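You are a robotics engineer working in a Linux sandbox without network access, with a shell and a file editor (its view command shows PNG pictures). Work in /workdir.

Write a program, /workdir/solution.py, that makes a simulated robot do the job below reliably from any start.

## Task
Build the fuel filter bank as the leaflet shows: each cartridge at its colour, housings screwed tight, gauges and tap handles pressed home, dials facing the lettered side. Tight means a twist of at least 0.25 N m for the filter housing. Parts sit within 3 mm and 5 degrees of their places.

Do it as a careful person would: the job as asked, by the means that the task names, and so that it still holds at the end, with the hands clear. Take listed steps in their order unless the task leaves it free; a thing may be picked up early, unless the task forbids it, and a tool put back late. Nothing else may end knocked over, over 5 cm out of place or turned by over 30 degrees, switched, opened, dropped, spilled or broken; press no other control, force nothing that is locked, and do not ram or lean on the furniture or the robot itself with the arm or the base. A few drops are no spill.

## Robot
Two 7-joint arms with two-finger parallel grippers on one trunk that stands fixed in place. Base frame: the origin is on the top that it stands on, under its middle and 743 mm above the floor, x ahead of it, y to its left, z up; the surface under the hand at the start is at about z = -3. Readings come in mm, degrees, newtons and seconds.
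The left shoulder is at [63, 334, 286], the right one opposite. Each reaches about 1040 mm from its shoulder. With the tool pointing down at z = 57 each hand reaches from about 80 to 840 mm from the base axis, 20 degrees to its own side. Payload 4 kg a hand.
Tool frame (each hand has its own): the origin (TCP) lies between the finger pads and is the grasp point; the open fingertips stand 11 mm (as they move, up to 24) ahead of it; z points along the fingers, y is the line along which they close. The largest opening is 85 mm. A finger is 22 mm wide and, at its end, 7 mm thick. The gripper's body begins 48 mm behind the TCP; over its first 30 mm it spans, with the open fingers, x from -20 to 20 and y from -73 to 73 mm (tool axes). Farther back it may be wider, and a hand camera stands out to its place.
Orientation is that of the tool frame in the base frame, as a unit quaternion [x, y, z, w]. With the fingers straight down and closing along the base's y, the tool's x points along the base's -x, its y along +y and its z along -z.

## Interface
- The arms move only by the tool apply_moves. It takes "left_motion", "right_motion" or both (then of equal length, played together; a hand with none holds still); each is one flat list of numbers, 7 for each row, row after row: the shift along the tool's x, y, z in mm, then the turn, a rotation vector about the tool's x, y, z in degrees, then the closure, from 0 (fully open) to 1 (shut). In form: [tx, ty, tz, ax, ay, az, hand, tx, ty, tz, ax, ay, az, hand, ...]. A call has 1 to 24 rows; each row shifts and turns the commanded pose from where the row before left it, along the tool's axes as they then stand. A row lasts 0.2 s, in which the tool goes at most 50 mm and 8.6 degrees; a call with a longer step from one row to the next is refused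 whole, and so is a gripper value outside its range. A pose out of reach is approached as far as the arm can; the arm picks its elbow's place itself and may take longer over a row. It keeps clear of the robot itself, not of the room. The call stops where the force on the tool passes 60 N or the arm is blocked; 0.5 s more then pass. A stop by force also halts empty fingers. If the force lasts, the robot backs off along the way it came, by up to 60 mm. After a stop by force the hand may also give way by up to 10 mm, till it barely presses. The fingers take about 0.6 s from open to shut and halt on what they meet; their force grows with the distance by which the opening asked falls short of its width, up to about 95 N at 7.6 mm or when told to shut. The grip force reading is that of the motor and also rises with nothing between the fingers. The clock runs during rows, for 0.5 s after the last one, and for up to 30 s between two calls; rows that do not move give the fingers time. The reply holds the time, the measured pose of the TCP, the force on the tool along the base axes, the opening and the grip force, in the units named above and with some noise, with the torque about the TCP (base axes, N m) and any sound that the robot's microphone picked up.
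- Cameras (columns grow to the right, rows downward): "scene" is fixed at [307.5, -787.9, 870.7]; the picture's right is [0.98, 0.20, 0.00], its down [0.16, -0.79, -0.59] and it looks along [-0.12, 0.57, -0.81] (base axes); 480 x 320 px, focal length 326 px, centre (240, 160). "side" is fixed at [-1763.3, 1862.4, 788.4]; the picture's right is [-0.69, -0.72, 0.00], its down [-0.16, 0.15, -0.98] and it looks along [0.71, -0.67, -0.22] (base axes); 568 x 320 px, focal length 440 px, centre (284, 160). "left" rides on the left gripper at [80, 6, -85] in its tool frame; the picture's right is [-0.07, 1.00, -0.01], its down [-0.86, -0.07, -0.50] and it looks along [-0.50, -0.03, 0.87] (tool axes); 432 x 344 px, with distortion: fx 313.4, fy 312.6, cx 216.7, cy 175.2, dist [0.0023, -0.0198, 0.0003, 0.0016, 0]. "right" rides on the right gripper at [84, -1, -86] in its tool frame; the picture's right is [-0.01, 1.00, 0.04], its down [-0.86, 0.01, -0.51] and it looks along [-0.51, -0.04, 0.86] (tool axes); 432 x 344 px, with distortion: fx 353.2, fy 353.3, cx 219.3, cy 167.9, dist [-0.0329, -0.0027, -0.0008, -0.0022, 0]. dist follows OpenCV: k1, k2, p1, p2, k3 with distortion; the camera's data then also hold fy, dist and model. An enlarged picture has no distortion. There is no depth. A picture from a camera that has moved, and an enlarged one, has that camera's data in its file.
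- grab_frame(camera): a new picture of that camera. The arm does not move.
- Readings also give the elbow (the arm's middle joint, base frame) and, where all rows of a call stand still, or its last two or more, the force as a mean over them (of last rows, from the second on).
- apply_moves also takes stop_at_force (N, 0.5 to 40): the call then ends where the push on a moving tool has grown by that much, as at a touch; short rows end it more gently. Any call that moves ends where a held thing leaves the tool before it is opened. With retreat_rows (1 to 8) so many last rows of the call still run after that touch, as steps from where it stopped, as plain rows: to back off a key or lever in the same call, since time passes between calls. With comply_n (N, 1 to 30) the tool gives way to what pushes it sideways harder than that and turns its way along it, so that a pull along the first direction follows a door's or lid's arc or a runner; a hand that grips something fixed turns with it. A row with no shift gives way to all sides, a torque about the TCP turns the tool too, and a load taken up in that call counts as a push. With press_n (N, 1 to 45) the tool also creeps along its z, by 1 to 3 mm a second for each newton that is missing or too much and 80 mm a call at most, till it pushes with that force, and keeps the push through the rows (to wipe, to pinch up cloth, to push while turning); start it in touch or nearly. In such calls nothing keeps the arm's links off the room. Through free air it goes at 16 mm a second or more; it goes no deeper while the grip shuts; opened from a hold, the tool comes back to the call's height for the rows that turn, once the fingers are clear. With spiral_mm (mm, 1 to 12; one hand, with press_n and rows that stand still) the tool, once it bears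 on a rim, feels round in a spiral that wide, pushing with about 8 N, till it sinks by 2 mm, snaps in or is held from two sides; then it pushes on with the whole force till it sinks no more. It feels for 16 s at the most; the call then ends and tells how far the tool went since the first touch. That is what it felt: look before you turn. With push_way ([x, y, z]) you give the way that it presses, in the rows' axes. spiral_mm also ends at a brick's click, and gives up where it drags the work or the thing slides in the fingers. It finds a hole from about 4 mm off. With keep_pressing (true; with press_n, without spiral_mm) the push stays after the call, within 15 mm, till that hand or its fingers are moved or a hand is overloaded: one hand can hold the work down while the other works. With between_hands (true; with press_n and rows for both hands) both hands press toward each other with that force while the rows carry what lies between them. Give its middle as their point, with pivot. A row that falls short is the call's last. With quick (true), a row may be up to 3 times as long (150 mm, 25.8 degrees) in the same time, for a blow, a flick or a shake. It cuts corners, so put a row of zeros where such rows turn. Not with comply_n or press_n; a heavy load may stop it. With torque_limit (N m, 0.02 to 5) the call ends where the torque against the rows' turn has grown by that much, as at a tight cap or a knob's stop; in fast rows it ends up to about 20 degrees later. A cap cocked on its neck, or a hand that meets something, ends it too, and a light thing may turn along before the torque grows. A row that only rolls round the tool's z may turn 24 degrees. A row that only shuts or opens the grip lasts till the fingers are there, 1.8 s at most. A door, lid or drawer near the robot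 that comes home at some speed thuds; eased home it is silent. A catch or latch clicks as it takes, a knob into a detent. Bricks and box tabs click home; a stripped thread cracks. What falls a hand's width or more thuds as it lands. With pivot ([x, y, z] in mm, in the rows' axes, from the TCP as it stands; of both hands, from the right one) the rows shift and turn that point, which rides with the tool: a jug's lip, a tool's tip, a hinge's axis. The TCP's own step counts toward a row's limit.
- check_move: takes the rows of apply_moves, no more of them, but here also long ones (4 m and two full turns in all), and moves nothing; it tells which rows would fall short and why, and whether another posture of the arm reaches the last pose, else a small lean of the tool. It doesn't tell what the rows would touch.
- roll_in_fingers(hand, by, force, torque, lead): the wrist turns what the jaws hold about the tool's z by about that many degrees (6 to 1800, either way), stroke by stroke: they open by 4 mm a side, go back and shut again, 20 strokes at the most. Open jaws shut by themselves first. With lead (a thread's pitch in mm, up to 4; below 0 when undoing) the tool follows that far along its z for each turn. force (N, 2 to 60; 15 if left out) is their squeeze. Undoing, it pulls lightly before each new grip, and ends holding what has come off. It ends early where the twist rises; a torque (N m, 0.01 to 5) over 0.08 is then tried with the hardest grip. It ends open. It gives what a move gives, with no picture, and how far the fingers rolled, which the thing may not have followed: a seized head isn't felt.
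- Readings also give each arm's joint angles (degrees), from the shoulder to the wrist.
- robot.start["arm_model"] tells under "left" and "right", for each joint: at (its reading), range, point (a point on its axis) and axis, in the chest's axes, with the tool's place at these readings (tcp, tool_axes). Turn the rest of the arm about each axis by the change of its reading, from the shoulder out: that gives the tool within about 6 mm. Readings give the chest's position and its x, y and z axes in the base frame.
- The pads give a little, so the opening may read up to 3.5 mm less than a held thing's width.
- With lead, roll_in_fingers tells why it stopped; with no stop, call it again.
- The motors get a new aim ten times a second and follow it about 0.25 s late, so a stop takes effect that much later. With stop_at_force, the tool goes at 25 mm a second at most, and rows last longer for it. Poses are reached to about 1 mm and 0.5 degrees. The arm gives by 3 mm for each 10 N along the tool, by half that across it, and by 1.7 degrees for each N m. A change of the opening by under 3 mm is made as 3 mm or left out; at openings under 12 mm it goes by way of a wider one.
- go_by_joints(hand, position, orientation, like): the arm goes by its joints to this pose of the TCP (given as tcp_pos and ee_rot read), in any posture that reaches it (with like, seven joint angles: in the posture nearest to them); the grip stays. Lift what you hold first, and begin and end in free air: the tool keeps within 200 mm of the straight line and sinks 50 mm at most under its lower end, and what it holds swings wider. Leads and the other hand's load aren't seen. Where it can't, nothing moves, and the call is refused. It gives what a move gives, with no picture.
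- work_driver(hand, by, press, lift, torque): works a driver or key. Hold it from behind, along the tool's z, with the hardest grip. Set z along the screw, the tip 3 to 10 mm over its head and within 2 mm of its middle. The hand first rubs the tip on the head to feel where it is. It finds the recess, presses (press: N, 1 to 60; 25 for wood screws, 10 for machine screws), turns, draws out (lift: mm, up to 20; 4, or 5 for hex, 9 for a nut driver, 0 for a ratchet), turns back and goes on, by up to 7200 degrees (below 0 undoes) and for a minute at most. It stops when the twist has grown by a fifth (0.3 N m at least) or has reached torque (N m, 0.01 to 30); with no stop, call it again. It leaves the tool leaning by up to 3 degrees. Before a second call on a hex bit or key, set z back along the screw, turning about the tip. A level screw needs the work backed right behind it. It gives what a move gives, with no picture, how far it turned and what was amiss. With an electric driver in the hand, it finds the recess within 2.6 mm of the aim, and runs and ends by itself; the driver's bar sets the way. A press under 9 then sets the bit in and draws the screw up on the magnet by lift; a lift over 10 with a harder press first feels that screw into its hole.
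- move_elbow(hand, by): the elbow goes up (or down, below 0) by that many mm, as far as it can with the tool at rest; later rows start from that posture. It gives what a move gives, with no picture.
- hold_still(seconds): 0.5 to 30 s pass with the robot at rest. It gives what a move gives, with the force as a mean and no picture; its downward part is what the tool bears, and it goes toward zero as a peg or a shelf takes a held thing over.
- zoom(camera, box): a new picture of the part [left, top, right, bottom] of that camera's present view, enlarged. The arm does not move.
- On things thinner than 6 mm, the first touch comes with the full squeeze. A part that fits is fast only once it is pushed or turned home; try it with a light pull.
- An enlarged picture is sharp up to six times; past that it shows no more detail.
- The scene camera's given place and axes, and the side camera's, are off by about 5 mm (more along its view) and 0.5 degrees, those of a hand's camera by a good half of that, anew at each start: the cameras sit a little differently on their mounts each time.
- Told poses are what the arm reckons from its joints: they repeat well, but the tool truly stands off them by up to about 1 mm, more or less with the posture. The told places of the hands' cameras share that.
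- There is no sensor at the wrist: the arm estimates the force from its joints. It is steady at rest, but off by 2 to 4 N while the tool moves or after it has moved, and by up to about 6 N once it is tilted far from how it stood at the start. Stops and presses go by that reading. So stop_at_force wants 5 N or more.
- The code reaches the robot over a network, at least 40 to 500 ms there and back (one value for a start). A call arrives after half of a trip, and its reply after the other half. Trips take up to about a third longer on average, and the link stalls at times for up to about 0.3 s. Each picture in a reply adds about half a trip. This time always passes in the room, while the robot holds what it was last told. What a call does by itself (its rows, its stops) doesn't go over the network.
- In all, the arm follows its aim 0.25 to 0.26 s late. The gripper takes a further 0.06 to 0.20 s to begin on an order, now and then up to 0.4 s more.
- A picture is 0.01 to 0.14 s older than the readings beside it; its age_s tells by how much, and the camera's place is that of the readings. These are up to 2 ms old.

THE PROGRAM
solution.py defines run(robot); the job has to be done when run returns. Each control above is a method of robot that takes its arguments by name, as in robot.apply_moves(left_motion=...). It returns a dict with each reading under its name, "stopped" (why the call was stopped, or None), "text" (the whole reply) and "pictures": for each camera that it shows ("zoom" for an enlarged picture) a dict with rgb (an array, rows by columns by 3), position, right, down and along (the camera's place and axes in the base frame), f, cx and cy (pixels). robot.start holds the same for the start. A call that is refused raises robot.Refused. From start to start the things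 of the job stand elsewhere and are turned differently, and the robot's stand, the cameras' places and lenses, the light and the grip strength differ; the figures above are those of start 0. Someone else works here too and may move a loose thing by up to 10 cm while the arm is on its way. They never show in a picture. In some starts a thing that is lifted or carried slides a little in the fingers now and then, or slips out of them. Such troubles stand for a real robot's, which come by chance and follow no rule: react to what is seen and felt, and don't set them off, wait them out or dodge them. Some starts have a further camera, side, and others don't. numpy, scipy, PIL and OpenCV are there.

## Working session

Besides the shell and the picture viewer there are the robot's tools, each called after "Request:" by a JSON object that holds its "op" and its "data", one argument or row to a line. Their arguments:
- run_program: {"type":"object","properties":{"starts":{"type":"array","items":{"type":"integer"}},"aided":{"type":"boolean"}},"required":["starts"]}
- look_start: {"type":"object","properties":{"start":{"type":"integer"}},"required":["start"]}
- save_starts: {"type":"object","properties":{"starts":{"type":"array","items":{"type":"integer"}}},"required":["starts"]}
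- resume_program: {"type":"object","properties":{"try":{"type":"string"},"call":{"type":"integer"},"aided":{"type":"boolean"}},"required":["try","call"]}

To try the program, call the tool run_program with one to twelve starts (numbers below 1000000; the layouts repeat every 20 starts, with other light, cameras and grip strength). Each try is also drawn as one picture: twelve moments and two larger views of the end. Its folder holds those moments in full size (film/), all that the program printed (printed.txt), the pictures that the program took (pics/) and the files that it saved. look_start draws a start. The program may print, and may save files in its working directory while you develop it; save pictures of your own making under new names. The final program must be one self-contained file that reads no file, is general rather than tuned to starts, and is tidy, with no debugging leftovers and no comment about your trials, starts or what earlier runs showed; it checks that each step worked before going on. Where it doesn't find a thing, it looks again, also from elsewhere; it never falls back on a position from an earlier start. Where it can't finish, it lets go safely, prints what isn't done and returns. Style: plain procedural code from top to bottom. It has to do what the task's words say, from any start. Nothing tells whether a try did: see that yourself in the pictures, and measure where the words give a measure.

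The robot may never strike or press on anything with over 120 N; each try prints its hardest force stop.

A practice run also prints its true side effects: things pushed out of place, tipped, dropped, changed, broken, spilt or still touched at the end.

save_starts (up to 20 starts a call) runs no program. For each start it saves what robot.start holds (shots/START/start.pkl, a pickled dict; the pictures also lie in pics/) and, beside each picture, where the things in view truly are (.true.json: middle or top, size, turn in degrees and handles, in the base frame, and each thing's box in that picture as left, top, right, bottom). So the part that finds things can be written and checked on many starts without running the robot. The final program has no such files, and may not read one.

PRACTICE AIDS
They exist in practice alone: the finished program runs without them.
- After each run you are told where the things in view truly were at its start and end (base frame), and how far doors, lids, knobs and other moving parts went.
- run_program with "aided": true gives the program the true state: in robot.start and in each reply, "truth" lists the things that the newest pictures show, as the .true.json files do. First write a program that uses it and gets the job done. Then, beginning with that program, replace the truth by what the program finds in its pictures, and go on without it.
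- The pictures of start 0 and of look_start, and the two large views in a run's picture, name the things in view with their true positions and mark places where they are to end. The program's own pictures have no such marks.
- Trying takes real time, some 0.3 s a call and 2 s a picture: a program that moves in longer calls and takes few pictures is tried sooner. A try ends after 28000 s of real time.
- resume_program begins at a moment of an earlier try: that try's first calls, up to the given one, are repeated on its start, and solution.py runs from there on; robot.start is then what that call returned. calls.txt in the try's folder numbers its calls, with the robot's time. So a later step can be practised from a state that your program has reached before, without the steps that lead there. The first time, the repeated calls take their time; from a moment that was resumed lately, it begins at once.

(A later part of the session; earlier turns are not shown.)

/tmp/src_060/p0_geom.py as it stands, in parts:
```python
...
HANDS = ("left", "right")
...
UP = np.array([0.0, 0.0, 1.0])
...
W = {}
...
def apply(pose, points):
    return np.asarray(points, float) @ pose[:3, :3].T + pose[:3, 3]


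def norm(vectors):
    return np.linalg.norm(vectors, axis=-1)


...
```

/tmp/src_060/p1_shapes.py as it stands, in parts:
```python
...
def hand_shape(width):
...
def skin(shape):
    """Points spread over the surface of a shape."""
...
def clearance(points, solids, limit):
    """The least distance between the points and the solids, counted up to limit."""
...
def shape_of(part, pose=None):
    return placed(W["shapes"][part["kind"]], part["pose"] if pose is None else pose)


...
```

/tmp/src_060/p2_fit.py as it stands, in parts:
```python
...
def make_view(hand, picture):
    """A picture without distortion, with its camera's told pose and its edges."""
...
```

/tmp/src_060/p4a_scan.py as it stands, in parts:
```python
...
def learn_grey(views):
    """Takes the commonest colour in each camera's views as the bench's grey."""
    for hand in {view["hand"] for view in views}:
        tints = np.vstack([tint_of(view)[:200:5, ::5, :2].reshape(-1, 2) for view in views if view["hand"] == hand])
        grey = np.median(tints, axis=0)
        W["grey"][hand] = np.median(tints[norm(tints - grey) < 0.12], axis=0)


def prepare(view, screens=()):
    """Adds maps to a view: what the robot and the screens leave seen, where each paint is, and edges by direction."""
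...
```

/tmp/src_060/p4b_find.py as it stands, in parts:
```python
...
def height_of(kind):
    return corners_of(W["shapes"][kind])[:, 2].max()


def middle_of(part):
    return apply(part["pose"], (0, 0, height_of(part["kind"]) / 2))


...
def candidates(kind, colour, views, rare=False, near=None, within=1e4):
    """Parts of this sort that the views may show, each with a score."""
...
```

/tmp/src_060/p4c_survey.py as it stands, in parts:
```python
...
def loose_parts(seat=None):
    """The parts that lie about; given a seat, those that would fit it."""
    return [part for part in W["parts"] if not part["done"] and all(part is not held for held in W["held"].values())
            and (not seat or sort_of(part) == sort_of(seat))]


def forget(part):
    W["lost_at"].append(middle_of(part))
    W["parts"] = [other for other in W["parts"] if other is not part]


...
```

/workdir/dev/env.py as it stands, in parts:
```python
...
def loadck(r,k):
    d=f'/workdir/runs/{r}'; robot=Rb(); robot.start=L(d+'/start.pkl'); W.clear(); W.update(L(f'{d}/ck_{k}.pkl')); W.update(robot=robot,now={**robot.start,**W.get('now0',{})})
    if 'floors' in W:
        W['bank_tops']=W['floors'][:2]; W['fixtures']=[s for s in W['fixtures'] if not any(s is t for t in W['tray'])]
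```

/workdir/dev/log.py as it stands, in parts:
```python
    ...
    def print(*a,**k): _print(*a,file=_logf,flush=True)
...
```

View /tmp/e1.png

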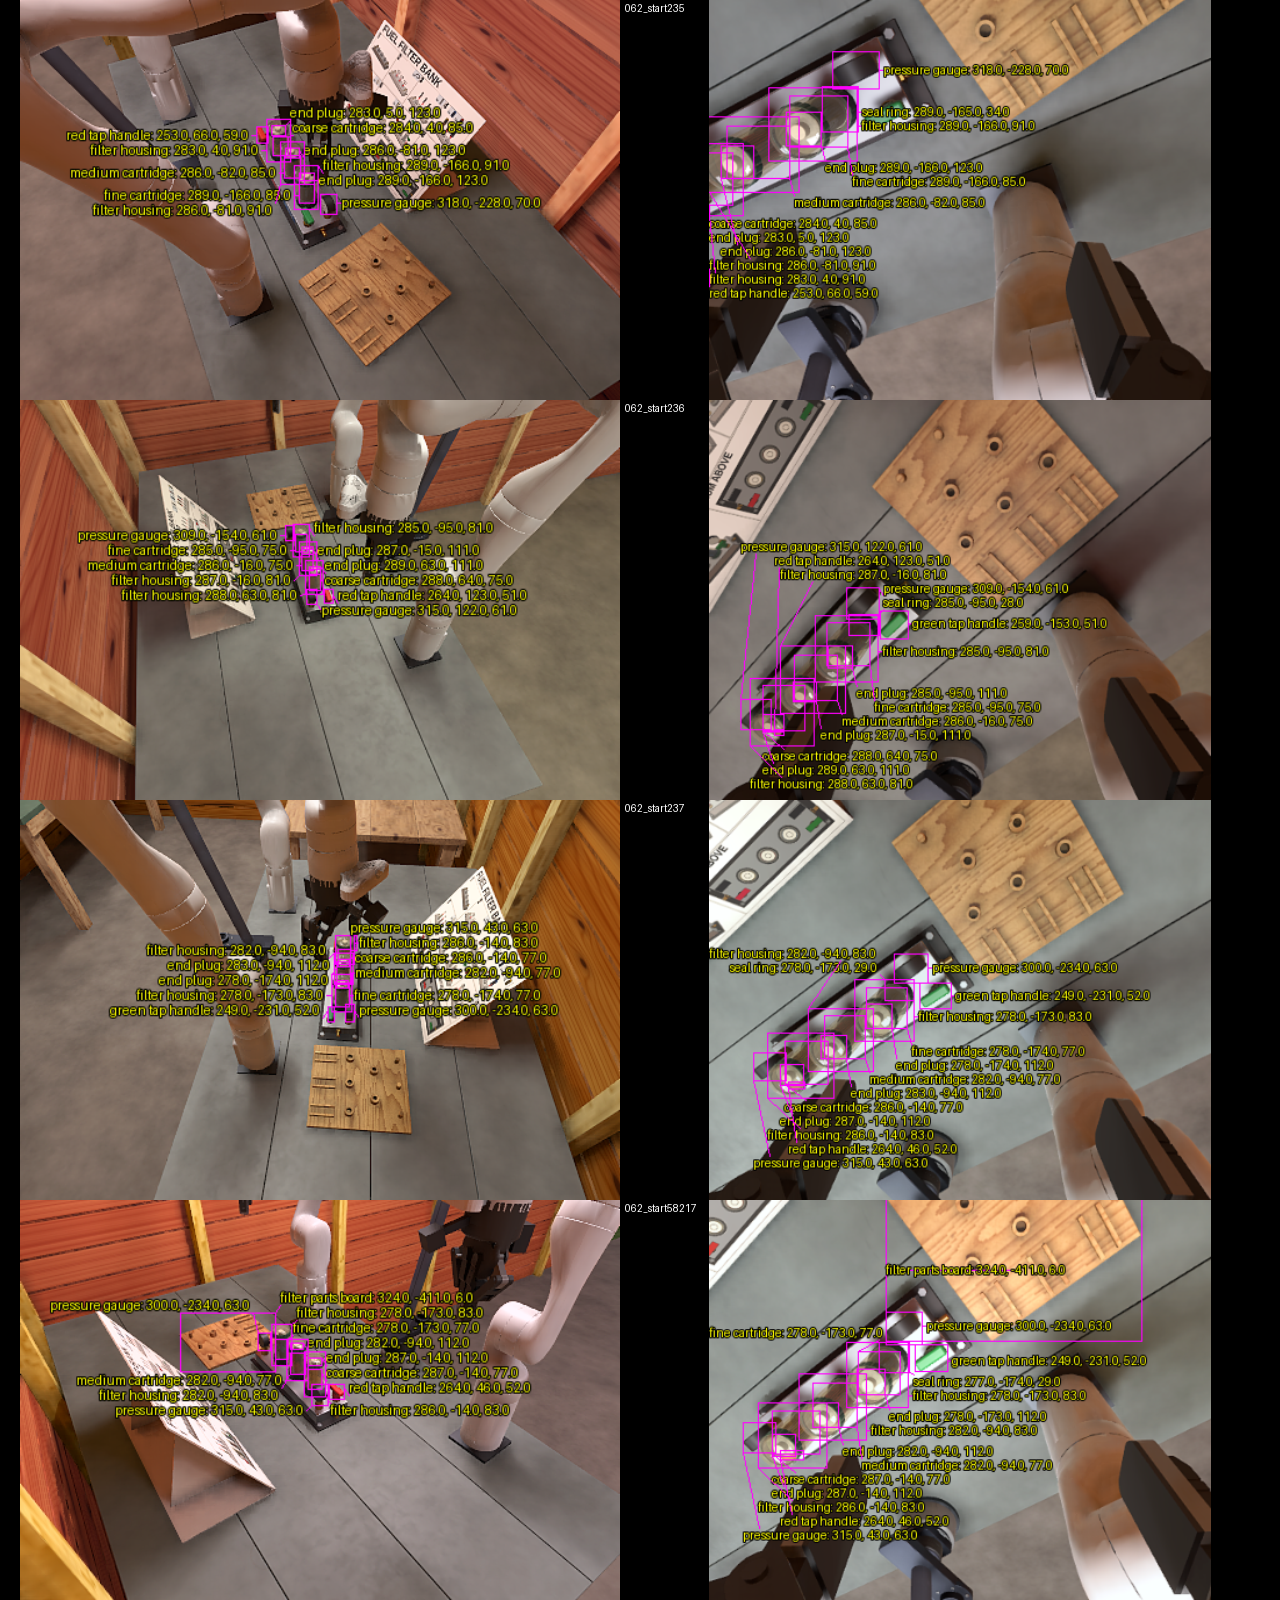

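View /tmp/e2.png

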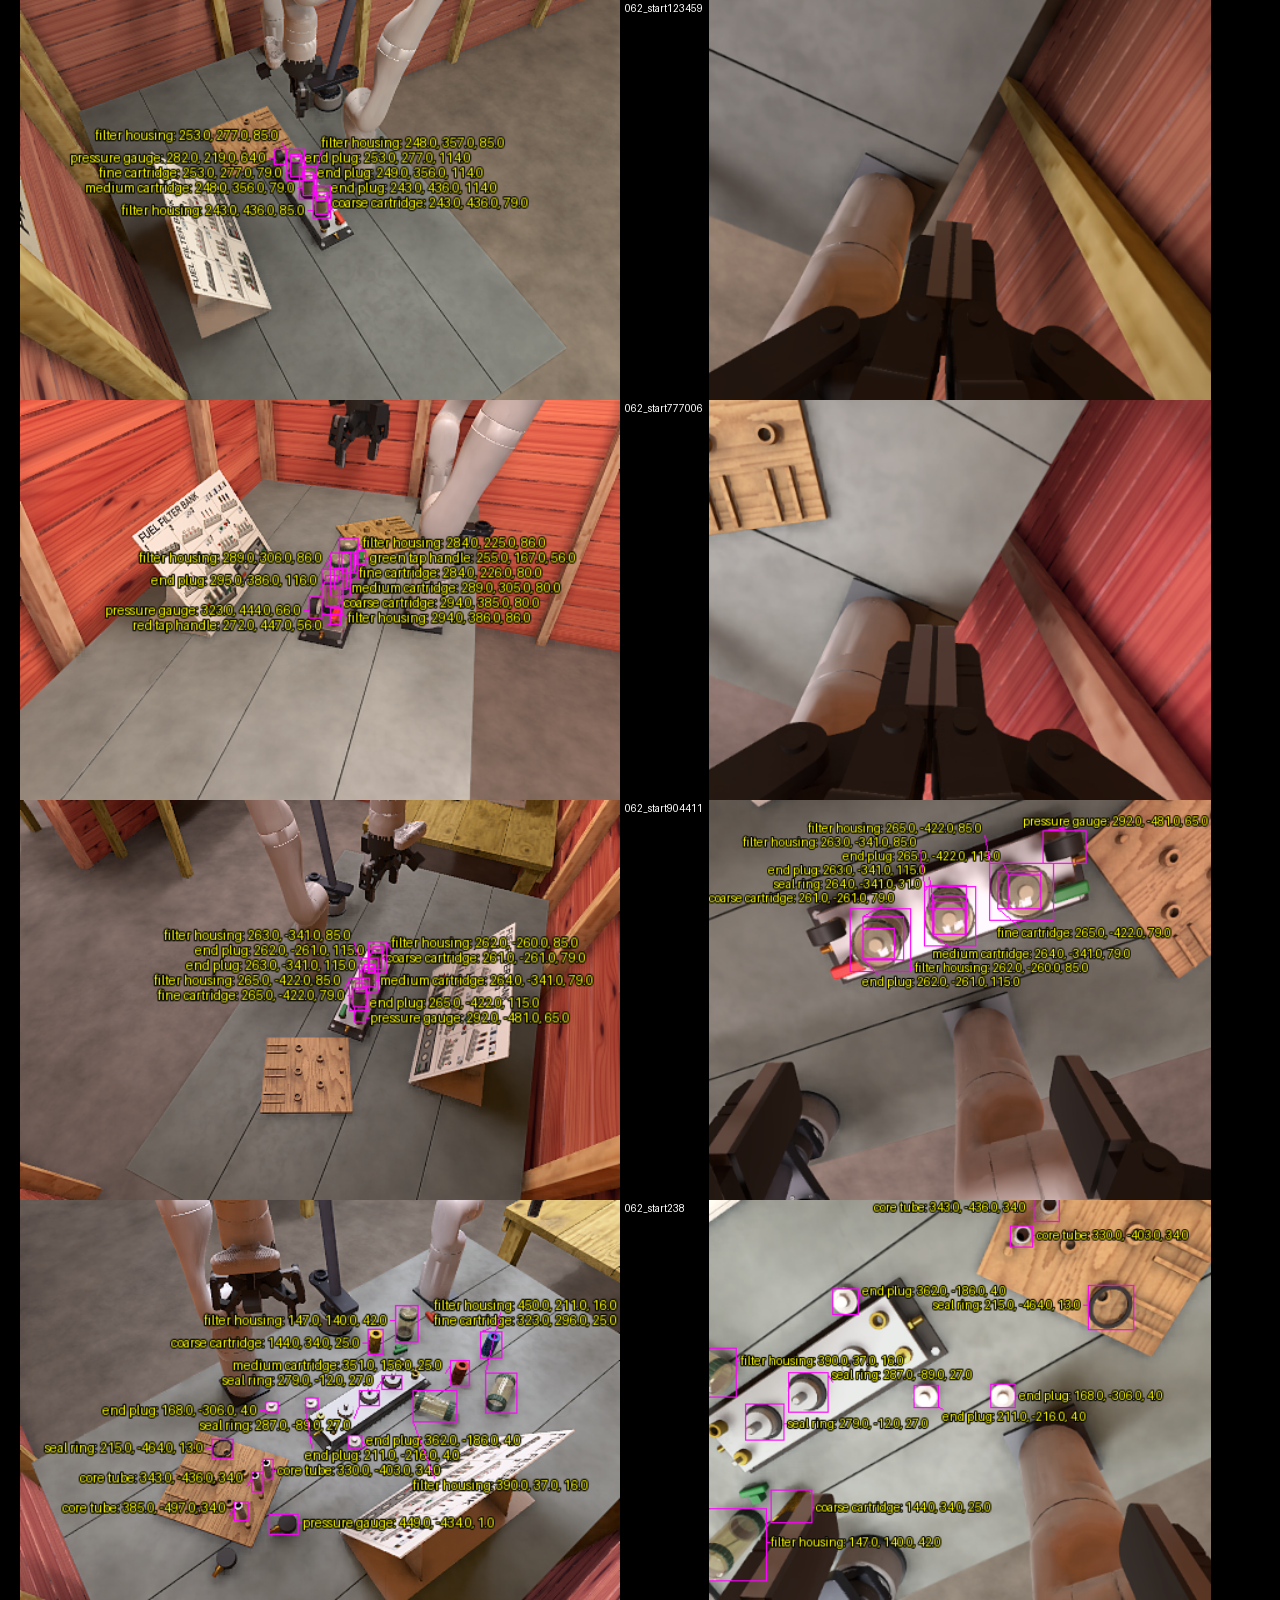

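View /tmp/l.png

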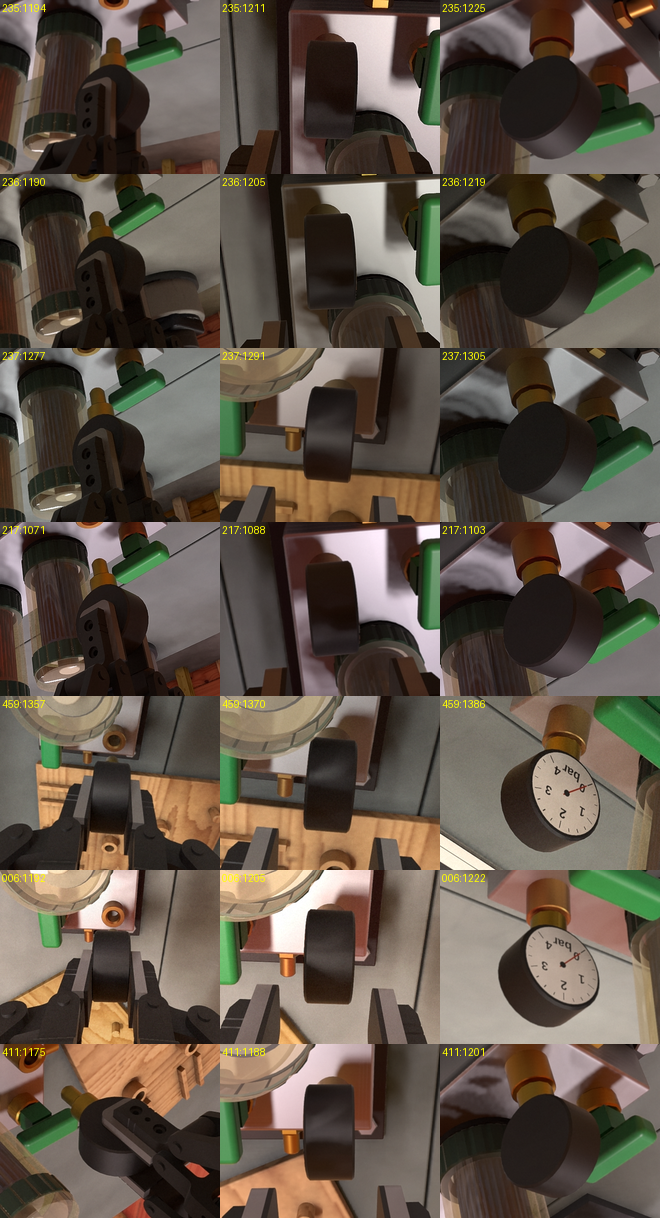

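```bash
cd /workdir && for d in runs/*/; do n=$(basename $d); s=${n##*start}; s=${s%%[^0-9]*}; if [ -n "$s" ] && [ $((10#$s % 20)) -eq 18 ]; then echo $n $(ls $d | grep -c ck_); fi; done; cat src/p4a_scan.py; grep -n "TRAY\b\|TRAY =\|RAIL" src/*.py | head -30; sed -n '/^TRAY = /,/^$/p' src/p1_shapes.py; sed -n '/^def floor_under/,/^def /p' src/*.py
```

```text
026_start38 19
033_start58 19
040_start118 19
050_start218 0
062_start238 0
# ---------------------------------------------------------------- searching pictures for shapes

# Ranges of log(red / green), log(blue / green) and log brightness, all measured against the bench's grey.
# The last one is the wall of a tube, which is also told by its rows of holes.
PAINTS = {
    "red": ((0.5, 3), (-0.75, 0.3), (-9, 9)),
    "yellow": ((0.0, 0.42), (-3, -0.55), (-9, 9)),
    "blue": ((-2, -0.08), (0.22, 3), (-9, 9)),
    "green": ((-3, -0.33), (-2, 0.1), (-9, 9)),
    "moss": ((-0.5, -0.06), (-0.35, 0.06), (-9, 9)),
    "amber": ((0.03, 0.4), (-0.5, -0.05), (-9, 9)),
    "brass": ((0.08, 0.9), (-3, -0.4), (-9, 9)),
    "tan": ((0.09, 0.9), (-3, -0.12), (-9, 9)),
    "white": ((-0.1, 0.2), (-0.22, 0.15), (0.08, 9)),
    "steel": ((-0.1, 0.25), (-0.25, 0.15), (-9, 9)),
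    "dark": ((-0.15, 0.4), (-0.45, 0.25), (-9, -0.08)),
    "black": ((-0.3, 0.4), (-0.4, 0.3), (-9, -0.8)),
    "holes": ((-0.15, 0.4), (-0.45, 0.25), (-9, 9)),
}
DIRECTIONS = 8


def tint_of(view):
    red, green, blue = np.log(cv2.GaussianBlur(view["rgb"].astype(np.float32), (0, 0), 0.8) + 8).transpose(2, 0, 1)
    return np.dstack([red - green, blue - green, green])


def learn_grey(views):
    """Takes the commonest colour in each camera's views as the bench's grey."""
    for hand in {view["hand"] for view in views}:
        tints = np.vstack([tint_of(view)[:200:5, ::5, :2].reshape(-1, 2) for view in views if view["hand"] == hand])
        grey = np.median(tints, axis=0)
        W["grey"][hand] = np.median(tints[norm(tints - grey) < 0.12], axis=0)


def prepare(view, screens=()):
    """Adds maps to a view: what the robot and the screens leave seen, where each paint is, and edges by direction."""
    hidden = np.pad(np.zeros(view["size"][::-1] - 2, np.uint8), 1, constant_values=1)
    for solid in screens_in(view, STAND + list(screens)):
        local = skin([solid])
        uv = pixels(view, local[local[:, 2] > 10])
        if len(uv) > 2:
            cv2.fillConvexPoly(hidden, cv2.convexHull(uv.astype(np.int32)), 1)
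    view["seen"] = cv2.dilate(hidden, np.ones((7, 7))) == 0
    tint = tint_of(view) - np.r_[W["grey"][view["hand"]], 0]
    grey = view["seen"] & (norm(tint[..., :2]) < 0.08)
    tint[..., 2] -= np.median(tint[grey, 2] if grey.mean() > 0.05 else tint[..., 2])
    tint[(view["rgb"] > 240).all(-1), :2] = 0
    view["paints"] = np.array([((tint > low) & (tint < high)).all(-1)
                               for low, high in map(np.transpose, PAINTS.values())])
    specks = cv2.cornerMinEigenVal(np.log(view["rgb"][..., 1].astype(np.float32) + 20), 5)
    view["paints"][-1] &= cv2.medianBlur(specks, 5) > 0.08 ** 2
    dx, dy = view["slopes"]
    edges = []
    for angle in np.arange(DIRECTIONS, dtype=np.float32) * np.float32(np.pi / DIRECTIONS):
        across, along = norm(dx * np.cos(angle) + dy * np.sin(angle)), norm(dx * np.sin(angle) - dy * np.cos(angle))
        strength = np.maximum(across - along, 0) ** 2
        edges.append((255 * strength / (strength + 16) * view["seen"]).astype(np.uint8))
    view["edges"] = [np.array([cv2.dilate(layer, np.ones((size, size))) for layer in edges]) for size in (1, 3, 5)]
    return view


def tally(view, maps, layers, points):
    """The mean of the maps' layers at those points of each set that are seen, and the share that is seen."""
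    u, v = np.moveaxis(np.clip(project(view, points) + 0.5, 0, view["size"] - 1).astype(int), -1, 0)
    seen = view["seen"][v, u]
    return (maps[layers, v, u] * seen).sum(-1) / np.maximum(seen.sum(-1), 1), seen.mean(-1)


def paint_match(view, probes, pose, spots=np.zeros((1, 3))):
    layers = [list(PAINTS).index(paint) for paint, _ in probes]
    return tally(view, view["paints"], layers, apply(pose, [point for _, point in probes]) + spots[:, None])


def edge_match(view, shape, pose, spots=np.zeros((1, 3)), slack=0, count=200):
    boundless = dict(view, centre=np.array([5000, 5000]), size=np.array([10000, 10000]))
    points, normals = outline(shape, inv(eye_of(view)) @ pose, boundless, [])
    if not len(points):
        return np.zeros(len(spots)), np.zeros(len(spots))
    chosen = np.linspace(0, len(points) - 1, min(count, len(points))).astype(int)
    layers = np.rint(heading(normals[chosen].T) * DIRECTIONS / 180).astype(int) % DIRECTIONS
    match, seen = tally(view, view["edges"][slack], layers, apply(pose, points[chosen]) + spots[:, None])
    return match / 255, seen


def spots_under(view, uv, heights):
    """Where the rays through these pixels come down to these heights."""
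    eye = eye_of(view)
    rays = np.column_stack([(uv - view["centre"]) / view["f"], np.ones(len(uv))]) @ eye[:3, :3].T
    return eye[:3, 3] + rays * ((heights - eye[2, 3]) / np.minimum(rays[:, 2], -0.05))[:, None]


def scan(view, shape, probes, rests, spots):
    """Tries the shape in each resting pose at each spot. Returns the best (score, pose) of each cell and rest."""
    found = []
    for rest in rests:
        paint, seen = paint_match(view, probes, rest, spots)
        good = (paint >= 0.6) & (seen >= 0.6)
        paint, near = paint[good], spots[good]
        cells = np.floor(near[:, :2] / 90) @ (1, 1000)
        for inside in (cells == number for number in np.unique(cells)):
            middle = near[inside].mean(0)
            edge, seen = edge_match(view, shape, shift(*middle) @ rest, near[inside] - middle, 1, 48)
            scores = edge * (1 + paint[inside]) / 2 * (seen >= 0.75)
            for _ in range(3):
                best = np.argmax(scores)
                if scores[best] > 0.3:
                    found.append((scores[best], shift(*near[inside][best]) @ rest))
                    scores[norm(near[inside] - near[inside][best]) < 15] = 0
    return found


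def pooled(matches):
    """The mean of (match, share seen) pairs from several views, by what each has seen."""
    return sum(match * seen for match, seen in matches) / (0.1 + sum(seen for _, seen in matches))


def likeness(views, shape, probes, pose):
    """How well edges and colours agree with the shape at this pose, from 0 to 1, over the views that show it."""
    pairs = [(edge_match(view, shape, pose), paint_match(view, probes, pose)) for view in views]
    return float(np.sum(pooled([(edge * paint, seen * probed) for (edge, seen), (paint, probed) in pairs])))


def grid(xs, ys, z):
    return np.array(list(itertools.product(xs, ys, [z])), float)


def floor_under(points):
    """The height of the bench, the tray or the bank under each point."""
    heights = np.full(np.shape(points)[:-1], W["bench"])
    for solid in W["bank_tops"] + W["tray"][:1]:
        over = distance(solid, points * (1, 1, 0) + solid["pose"][:3, 3] * UP) < 0
        heights = np.where(over, np.maximum(heights, solid["pose"][2, 3] + solid["half"][2]), heights)
    return heights


src/p1_shapes.py:43:TRAY_HEIGHT, RAIL_HEIGHT = 8.8, 7.9
src/p1_shapes.py:44:TRAY = ([block((0, 0, -TRAY_HEIGHT / 2), (106.5, 116, TRAY_HEIGHT / 2))]
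src/p1_shapes.py:48:        + [block((70.7 * i + 11.5 * j, -85.7, RAIL_HEIGHT / 2), (2.6, 29.6, RAIL_HEIGHT / 2))
src/p4b_find.py:107:    pose, size = find_fixture("tray", views, TRAY[:1], TRAY[:6], wood, rests, spots, (5, 5, 0.01, 2, 0.01), least)
src/p4b_find.py:108:    W["tray"] = placed(scaled(TRAY, size), pose)
src/p4b_find.py:247:                floors += RAIL_HEIGHT * W["scale"] * (np.abs(floors - W["bench"] - TRAY_HEIGHT * W["scale"]) < 2)
TRAY = ([block((0, 0, -TRAY_HEIGHT / 2), (106.5, 116, TRAY_HEIGHT / 2))]
        + [rod(9.7, 0, 14.6, shift(70.7 * i, -26.2)) for i in (-1, 0, 1)]
        + [rod(9.5, 0, 16.6, shift(37.8 * i, 32.2)) for i in (-1, 1)]
        + [rod(5.7, 0, 17, shift(70.7 * i, 93.7)) for i in (-1, 0, 1)]
        + [block((70.7 * i + 11.5 * j, -85.7, RAIL_HEIGHT / 2), (2.6, 29.6, RAIL_HEIGHT / 2))
           for i in (-1, 0, 1) for j in (-1, 1)])

def floor_under(points):
    """The height of the bench, the tray or the bank under each point."""
    heights = np.full(np.shape(points)[:-1], W["bench"])
    for solid in W["bank_tops"] + W["tray"][:1]:
        over = distance(solid, points * (1, 1, 0) + solid["pose"][:3, 3] * UP) < 0
        heights = np.where(over, np.maximum(heights, solid["pose"][2, 3] + solid["half"][2]), heights)
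    return heights


# ---------------------------------------------------------------- finding the bank, the tray and the leaflet

# Search widths of fits, in pixels.
FINE = (8, 5, 3, 2, 2)
WIDE = (16, 12) + FINE


def showing(views, shape, pose, share):
```

```bash
cd /workdir && cat src/p5_plan.py
```

```text
# ---------------------------------------------------------------- choosing how to hold a part

# How each kind is held while it is fitted: the height of the grip on the part, the width there, and how far
# the fingertips reach below that height.
TOP_HOLDS = {"tube": (54.5, 17.0, 11), "cartridge": (55.5, 32.7, 10), "plug": (20.3, 14.0, 4.2),
             "housing": (85.0, 47.5, 11), "handle": (17.0, 15.0, 8), "gauge": (44.0, 17.8, 9)}

# The turns about its axis that make no difference to a fitted part.
SEAT_TURNS = {"handle": (0, 180), "gauge": (0,)}
ANY_TURN = tuple(range(0, 360, 15))

# Holds for handing a part over or moving it, the best first: height, width, how far the fingertips must pass the
# part's axis, turns about that axis, angles between the hand and that axis, and turns of the hold about the part's y.
ACROSS, FROM_ABOVE, FROM_BELOW = (90, 105, 75, 120, 60, 135), (0, 15, 30), (180, 165, 150)
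ALONG_X, ALONG_Y, SQUARE, END_TO_END = (90, 270), (0, 180), (0,), (90,)
SIDE_HOLDS = {
    "ring": [],
    "tube": [(20, 17.0, 1.5, ANY_TURN, ACROSS, SQUARE), (32.7, 65.5, 3, ALONG_X, ACROSS, END_TO_END)],
    "cartridge": [(20, 32.7, 3, ANY_TURN, ACROSS, SQUARE), (32.7, 65.5, 5, ALONG_X, ACROSS, END_TO_END)],
    "plug": [(10, 30.6, 2, ANY_TURN, ACROSS, SQUARE), (5, 11.6, 1, ANY_TURN, FROM_BELOW, SQUARE)],
    "housing": [(42, 47.0, 5, ANY_TURN, ACROSS, SQUARE), (22, 47.0, 5, ANY_TURN, ACROSS, SQUARE),
                (13, 47.5, 5, ANY_TURN, FROM_BELOW, SQUARE)],
    "handle": [(17, 42.4, -1, ALONG_X, ACROSS + FROM_BELOW + FROM_ABOVE, SQUARE), (1, 15.0, -2, ALONG_X, (90,), SQUARE),
               (12.5, 25.1, 2, ALONG_X, ACROSS, END_TO_END), (5, 15.0, 2, ALONG_Y, FROM_BELOW, SQUARE)],
    "gauge": [(41.7, 38.9, -3, ALONG_X, ACROSS, (0, 12, -12, 24, -24, 36, -36)),
              (10.5, 15.8, 1.5, ANY_TURN, (90,), SQUARE), (30.6, 61.1, 2, ALONG_X, ACROSS, END_TO_END)],
}

APPROACH, LIFT, WAITING = 60.0, 100.0, 35.0


def make_hold(point, width, spin, tilt, depth, slack):
    """A hold: the tool's pose in the part's frame, the width held, and the opening with which the hand comes."""
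    width *= W["scale"]
    pose = turn(z=spin) @ shift(*point) @ turn(y=180 + tilt) @ shift(z=depth - tip_reach(width))
    return {"pose": pose, "width": width, "open": min(width + slack, FULL_OPENING), "tilt": tilt, "spin": spin}


def depth_for(drop, tilt):
    """How far leaning fingers go past a point when their rounded corners end so far below it."""
    return (drop - 4.6 - 6.3 * abs(np.sin(np.radians(tilt)))) / np.cos(np.radians(tilt)) + 4.6


def on_corner(tilt, width):
    """The pose of a hand that has its fingertips at the origin; if it leans, their lower corners."""
    return turn(y=180 + tilt) @ shift(10.9 * np.sign(tilt), 0, -tip_reach(width))


def ring_holds(slack):
    """Pinches of a ring's wall by the corners of leaning fingers: a finger's whole width would wedge in the ring."""
    width, radius = 5 * W["scale"], 22 * W["scale"]
    return [{"pose": turn(z=spin) @ shift(1.5, side * radius, 0.4) @ on_corner(tilt, width), "width": width,
             "open": width + slack, "tilt": tilt, "spin": spin, "top": True}
            for tilt, spin, side in itertools.product((32, 40, 47), ANY_TURN, (-1, 1))]


def top_holds(kind, slack):
    """Holds with which a part can be fitted. Leaning fingers take a low part with their lower corners."""
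    if kind == "ring":
        return ring_holds(slack)
    height, width, drop = TOP_HOLDS[kind]
    holds, spins = [], (0, 180) if kind in SEAT_TURNS else ANY_TURN
    for tilt, spin in itertools.product((0, 6, -6, 12, -12, 24, -24, 36, -36), spins):
        point = (-0.24 * tilt if drop < 5 else 0, 0, height * W["scale"])
        holds.append(dict(make_hold(point, width, spin, tilt, depth_for(drop * W["scale"], tilt), slack), top=True))
    return holds


def side_holds(kind, slack, pose):
    """Side holds of a part that lies in this pose: as deep as the floor under it allows, and shallower."""
    lowest = corners_of(placed(W["shapes"][kind], pose))[:, 2].min()
    holds = []
    for rank, (height, width, least, spins, tilts, rolls) in enumerate(SIDE_HOLDS[kind]):
        for spin, tilt, side, rolled in itertools.product(spins, tilts, (1, -1), rolls):
            hold = make_hold((0, 0, 0), width, spin, side * tilt, 0, slack)
            grip = shift(z=height * W["scale"]) @ turn(y=rolled) @ hold["pose"]
            if slant(pose @ grip) < 50:
                grip = grip @ shift(5 * (pose @ grip)[2, 0])
                tips = min(apply(pose @ grip, hand_skin(round(hold[gap])))[:, 2].min() for gap in ("width", "open"))
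                deepest = min((tips - lowest - 2.2) / -(pose @ grip)[2, 2], 5 if tilt > 140 and kind == "plug" else 13)
                holds += [dict(hold, pose=grip @ shift(z=depth), top=False, rank=rank + abs(rolled) / 30 + step)
                          for step, depth in enumerate(np.arange(deepest, least, -3))]
    return holds


def pushing_holds(kind, width):
    """Ways to set the fingertips on a part's top; leaning fingers do it with their lower corners."""
    return [{"pose": shift(2 * np.sign(tilt), 0, height_of(kind)) @ on_corner(tilt, width), "width": width,
             "open": width, "tilt": tilt, "turns": (0, 180) if kind in SEAT_TURNS else ANY_TURN}
            for tilt in (0, 6, -6, 12, -12, 18, -18)]


def lift_for(part):
    """The shift that lifts a part: straight up, but from right beside an arm's column away from that too."""
    points, around = skin(shape_of(part)), beside(part)
    if clearance(points, COLUMNS, 10) < 10:
        outward = unit(min(((middle_of(part) - at) * (1, 1, 0) for at in SHOULDERS.values()), key=norm))
        around = [solid for solid in around if all(solid is not column for column in COLUMNS)]
        for lift in (LIFT * (UP + slope * outward) for slope in (0.4, 0.2)):
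            if all(clearance(points + share * lift, around, 1) > 0 for share in (0.15, 0.3, 0.5, 0.75, 1)):
                return lift
    return LIFT * UP


def hand_clearance(pose, hold, solids, lift=LIFT * UP):
    """The room, up to 9 mm, round a hand that comes to this pose, shuts on the hold and rises."""
    wide, shut, limit = hand_skin(round(hold["open"])), hand_skin(round(hold["width"])), 9.0
    for points in ([apply(pose, shut)] + [apply(pose @ shift(z=-back), wide) for back in (0, 20, 40, APPROACH)]
                   + [apply(pose, shut) + share * lift for share in (0.3, 0.65, 1)]):
        limit = clearance(points, solids, limit)
        if limit < 0:
            break
    return limit


def seat_plan(hand, part, hold):
    """The cheapest way for this hand to fit the part with this hold, or None."""
    kind, seat = part["kind"], part["seat"]
    solids = obstacles(but=part)
    points = hand_skin(round(min(hold["open"], hold["width"] + 12)))
    options = []
    for spin in hold.get("turns") or SEAT_TURNS.get(kind, ANY_TURN):
        pose = shift(z=seat["let_go"]) @ seat["pose"] @ turn(z=spin) @ hold["pose"]
        outward = pose[:3, 3] - WRIST_TO_TCP * pose[:3, 2] - SHOULDERS[hand]
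        twist = abs((heading(pose[:3, 0]) - heading(outward) + 180) % 360 - 180)
        along_bank = abs(pose[:3, 0] @ W["bank"][:3, 0]) if kind not in SEAT_TURNS else 0
        unwanted = abs((spin - hold.get("best_turn", spin) + 90) % 180 - 90)
        options.append((0.1 * twist + 25 * along_bank + 3 * unwanted + 0.2 * max(0, 300 - norm(outward)), spin, pose))
    for cost, spin, pose in sorted(options, key=lambda option: option[0]):
        if clearance(apply(shift(z=4) @ pose, points), solids, 2) < 1.5:
            continue
        angles = posture_for(hand, [shift(z=seat["mouths"][0] + WAITING) @ pose, pose])
        if angles is not None:
            return {"cost": cost + 2.5 * abs(hold["tilt"]), "goal": seat["pose"] @ turn(z=spin), "angles": angles}
    return None


def meeting_places(giver, part, hold, taken):
    """Poses of the part at which the hands could meet, each from its own side; low over free bench comes first."""
    ways = {giver: hold["pose"][:3, 2], OTHER[giver]: taken["pose"][:3, 2]}
    sideways = ways["right"] - ways["left"]
    downward = ways["right"] + ways["left"] - 0.01 * hold["pose"][:3, 0]
    centred = inv(frame(taken["pose"][:3, 3], sideways, downward))
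    solids, places = obstacles(but=part), []
    for x, y in itertools.product((250, 330, 410), (0, -90, 90)):
        crowding = 80 - clearance(np.array([[x, y, W["bench"] + 30]]), solids, 80)
        for z, spin, lean in itertools.product((130, 200, 280), (0, -25, 25), (0, 30)):
            pose = shift(x, y, z) @ turn(z=spin) @ turn(y=-lean) @ frame((0, 0, 0), (0, 1, 0), -UP) @ centred
            places.append((crowding + 0.4 * z + abs(spin) + lean + 0.1 * abs(y) + 0.1 * abs(x - 380), pose))
    return [pose for _, pose in sorted(places, key=lambda place: place[0])]


def handover_plan(giver, part, hold):
    """How the other hand can take the part by its top from this hold and fit it, or None."""
    taker, solids = OTHER[giver], obstacles(but=part)
    giving = placed(hand_shape(hold["width"]), hold["pose"])
    options = []
    for taken in top_holds(part["kind"], 16):
        if abs(taken["tilt"]) <= 12 and taken["spin"] % 30 == hold["spin"] % 30 or part["kind"] in SEAT_TURNS:
            points = apply(taken["pose"], hand_skin(round(taken["open"])))
            gap = clearance(points, giving, 15)
            facing = taken["pose"][:3, 0] @ hold["pose"][:3, 2]
            if gap > 3:
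                options.append((2.5 * abs(taken["tilt"]) - 3 * gap + 10 * abs(facing), taken))
    for cost, taken in sorted(options, key=lambda option: option[0])[:10]:
        fitting = seat_plan(taker, part, taken)
        if not fitting:
            continue
        for place in meeting_places(giver, part, hold, taken)[:60]:
            ways = {giver: [place @ hold["pose"] @ shift(z=-back) for back in (0, APPROACH)],
                    taker: [place @ taken["pose"] @ shift(z=-back) for back in (APPROACH, 0)]}
            points = np.vstack([apply(pose, hand_skin(60)) for poses in ways.values() for pose in poses])
            if clearance(points, solids, 30) < 30 or points[:, 2].min() < W["bench"] + 40:
                continue
            angles = {hand: posture_for(hand, poses) for hand, poses in ways.items()}
            if all(a is not None for a in angles.values()):
                return {"cost": 130 + cost + fitting["cost"], "hold": taken, "angles": angles}
    return None


def equal_poses(part):
    """The part's pose, and that with its ends swapped where they are alike; x lies level where any turn will do."""
    poses = [part["pose"]]
    if part["kind"] in ("ring", "tube", "cartridge"):
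        poses.append(swapped(part))
    if part["kind"] not in SEAT_TURNS:
        poses = [frame(p[:3, 3], p[:3, 2], np.cross(UP, p[:3, 2]) + (1e-4, 0, 0)) for p in poses]
    return poses


def pick_plan(part):
    """The cheapest hand and hold with which the part can be picked up and brought to its seat, or None."""
    kind, solids, options = part["kind"], obstacles(but=part), []
    around, foot, lift = beside(part), corners_of(shape_of(part))[:, 2].min(), lift_for(part)
    for pose, slack in itertools.product(equal_poses(part), (8,) if kind == "ring" else (16, 7)):
        for hold in top_holds(kind, slack) + side_holds(kind, slack, pose):
            lean = slant(pose @ hold["pose"])
            cost = lean + (16 - slack) + (0 if hold["top"] else 20 * hold["rank"])
            if lean < 50:
                options.append((cost + (2.5 * abs(hold["tilt"]) if hold["top"] else 85), cost, pose, hold))
    best, onward = None, {}
    for least, cost, pose, hold in sorted(options, key=lambda option: option[0]):
        if best and least > best["cost"] - 10:
            break
        at = pose @ hold["pose"]
        gap = hand_clearance(at, hold, around, lift)
        squeeze = 5 * (9 - gap) + 15 * sum(norm(turn_of(inv(at) @ tried)) < 20 for tried in part["tried"])
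        if gap < 1 or best and least + squeeze > best["cost"] - 10:
            continue
        points = apply(at, hand_skin(round(hold["width"])))
        if points[:, 2].min() < min(W["bench"], foot) or clearance(points, solids, 1) < 0:
            continue
        for hand in HANDS:
            angles = posture_for(hand, [at @ shift(z=-APPROACH), at, shift(*lift) @ at])
            if angles is None:
                continue
            total = least + squeeze
            if part["seat"]:
                key = (hand, *inv(hold["pose"])[:3, 1 if kind in SEAT_TURNS else 2:].round(2).flat)
                if key not in onward:
                    onward[key] = (seat_plan if hold["top"] else handover_plan)(hand, part, hold)
                if not onward[key]:
                    continue
                following = onward[key]["angles"] if hold["top"] else onward[key]["angles"][hand]
                total = cost + squeeze + onward[key]["cost"] + 0.08 * np.abs(angles - following).max()
            if not best or total < best["cost"]:
                best = {"cost": total, "part": part, "hand": hand, "hold": hold, "pose": pose, "angles": angles,
                        "lift": lift}
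    return best


def drag_plan(part):
    """How leaning fingertips can pinch a part just as it lies and draw it out to more room, or None."""
    corners, points, solids, options = corners_of(shape_of(part)), skin(shape_of(part)), beside(part), []
    foot, room = shift(*middle_of(part)[:2], corners[:, 2].min() + 1), clearance(points, solids, 40)
    for spin, length in itertools.product(range(0, 360, 10), (30, 50, 70)):
        track = foot @ turn(z=spin)
        across = apply(inv(track), corners)[:, 1]
        hold = {"width": 0.7 * np.ptp(across), "open": np.ptp(across) + 8}
        rooms = [clearance(points + step * track[:3, 0], solids, 40) for step in range(10, length + 1, 10)]
        if hold["open"] > FULL_OPENING or min(rooms) < min(room, 2) or rooms[-1] < room + 10:
            continue
        for overlap, tilt in itertools.product((14, 10, 7, 4, 2), (-12, -26, -33, 47, 55)):
            grip = (shift(21.8 * np.cos(np.radians(tilt)) - overlap, (across.min() + across.max()) / 2)
                    @ turn(z=180 * (tilt < 0)) @ on_corner(tilt, hold["width"]))
            poses = [track @ shift(step) @ grip for step in (0, length / 2, length)]
            repeats = sum(norm(turn_of(inv(poses[0]) @ tried)) < 20 for tried in part["tried"])
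            options.append((hold["open"] + 30 * repeats - 5 * overlap - rooms[-1], hold, poses))
    for _, hold, poses in sorted(options, key=lambda option: option[0]):
        if all(hand_clearance(pose, hold, solids) > 0.5 for pose in poses):
            for hand in HANDS:
                angles = posture_for(hand, [poses[0] @ shift(z=-APPROACH), *poses, poses[-1] @ shift(z=-APPROACH)])
                if angles is not None:
                    return {"part": part, "hand": hand, "hold": hold, "poses": poses, "angles": angles}
    return None
```

```bash
cd /workdir && cat > dev/t_bridge.py <<'E'
exec(open('/workdir/dev/env.py').read())
loadck('040_start118',2)
print('bench',W['bench'],'scale',W['scale'],[ (np.round(middle_of(p)).tolist(),p['done']) for p in W['parts'] if p['kind']=='ring'])
W['lens_error']={h:np.eye(4) for h in HANDS}
def pic(n,h='right'):
    j=json.load(open(f'runs/062_start238/pics/{n}_{h}.json')); j['rgb']=np.array(Image.open(f'runs/062_start238/pics/{n}_{h}.png').convert('RGB'))
    v=make_view(h,j); v['fingers']=hand_shape(85)[6:]; v['arms']=[]; return v
for p in loose_parts():
    if p['kind']=='ring': forget(p)
_hr=has_room
def has_room(part):
    ok=_hr(part)
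    if norm(middle_of(part)[:2]-(215,-464))<12:
        axis = apply(part["pose"], np.linspace(0, height_of(part["kind"]), 9)[:, None] * UP)
        print('   has_room',np.round(middle_of(part),1),'tilt',round(np.degrees(np.arccos(min(1,part['pose'][2,2])))),ok,round(clearance(np.vstack([skin(shape_of(part)),axis]),W['tray'],0.),1))
    return ok
for ns in ((491,501),(621,624),(633,637),(732,735),(825,831,834)):
    V=[pic(n) for n in ns]; learn_grey([pic(int(os.path.basename(f)[:3])) for f in sorted(glob.glob('runs/062_start238/pics/[0-9][0-9][0-9]_right.png'))[3:14]])
    V=[prepare(v,W['leaflet']) for v in V]
    C=sorted(candidates('ring',None,V,True),key=lambda p:-p['score'])
    print(ns,[(np.round(middle_of(p)).tolist(),round(p['score'],2),round(np.degrees(np.arccos(min(1,p['pose'][2,2]))))) for p in C[:4]])
E
timeout 200 python3 dev/t_bridge.py; grep -n "has_room" src/*.py
```

```text
bench -6.68793720585521 scale 1.0124582989956272 [([268.0, -606.0, 12.0], False), ([286.0, -88.0, 29.0], True), ([279.0, -11.0, 29.0], True)]
src/p4b_find.py:229:def has_room(part):
src/p4b_find.py:259:        if not has_room(part):
src/p4c_survey.py:167:        if sort_of(part) not in missing_sorts() or taken or not has_room(part):
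src/p4c_survey.py:170:        if part["score"] > 0.66 or part["score"] > 0.3 and doubts < 4 + 4 * rare and inspect(part) and has_room(part):Traceback (most recent call last):
  File "/workdir/dev/t_bridge.py", line 18, in <module>
    V=[pic(n) for n in ns]; learn_grey([pic(int(os.path.basename(f)[:3])) for f in sorted(glob.glob('runs/062_start238/pics/[0-9][0-9][0-9]_right.png'))[3:14]])
                                        ~~~^^^^^^^^^^^^^^^^^^^^^^^^^^^^^^
  File "/workdir/dev/t_bridge.py", line 6, in pic
    j=json.load(open(f'runs/062_start238/pics/{n}_{h}.json')); j['rgb']=np.array(Image.open(f'runs/062_start238/pics/{n}_{h}.png').convert('RGB'))
                ~~~~^^^^^^^^^^^^^^^^^^^^^^^^^^^^^^^^^^^^^^^^
FileNotFoundError: [Errno 2] No such file or directory: 'runs/062_start238/pics/19_right.json'
```

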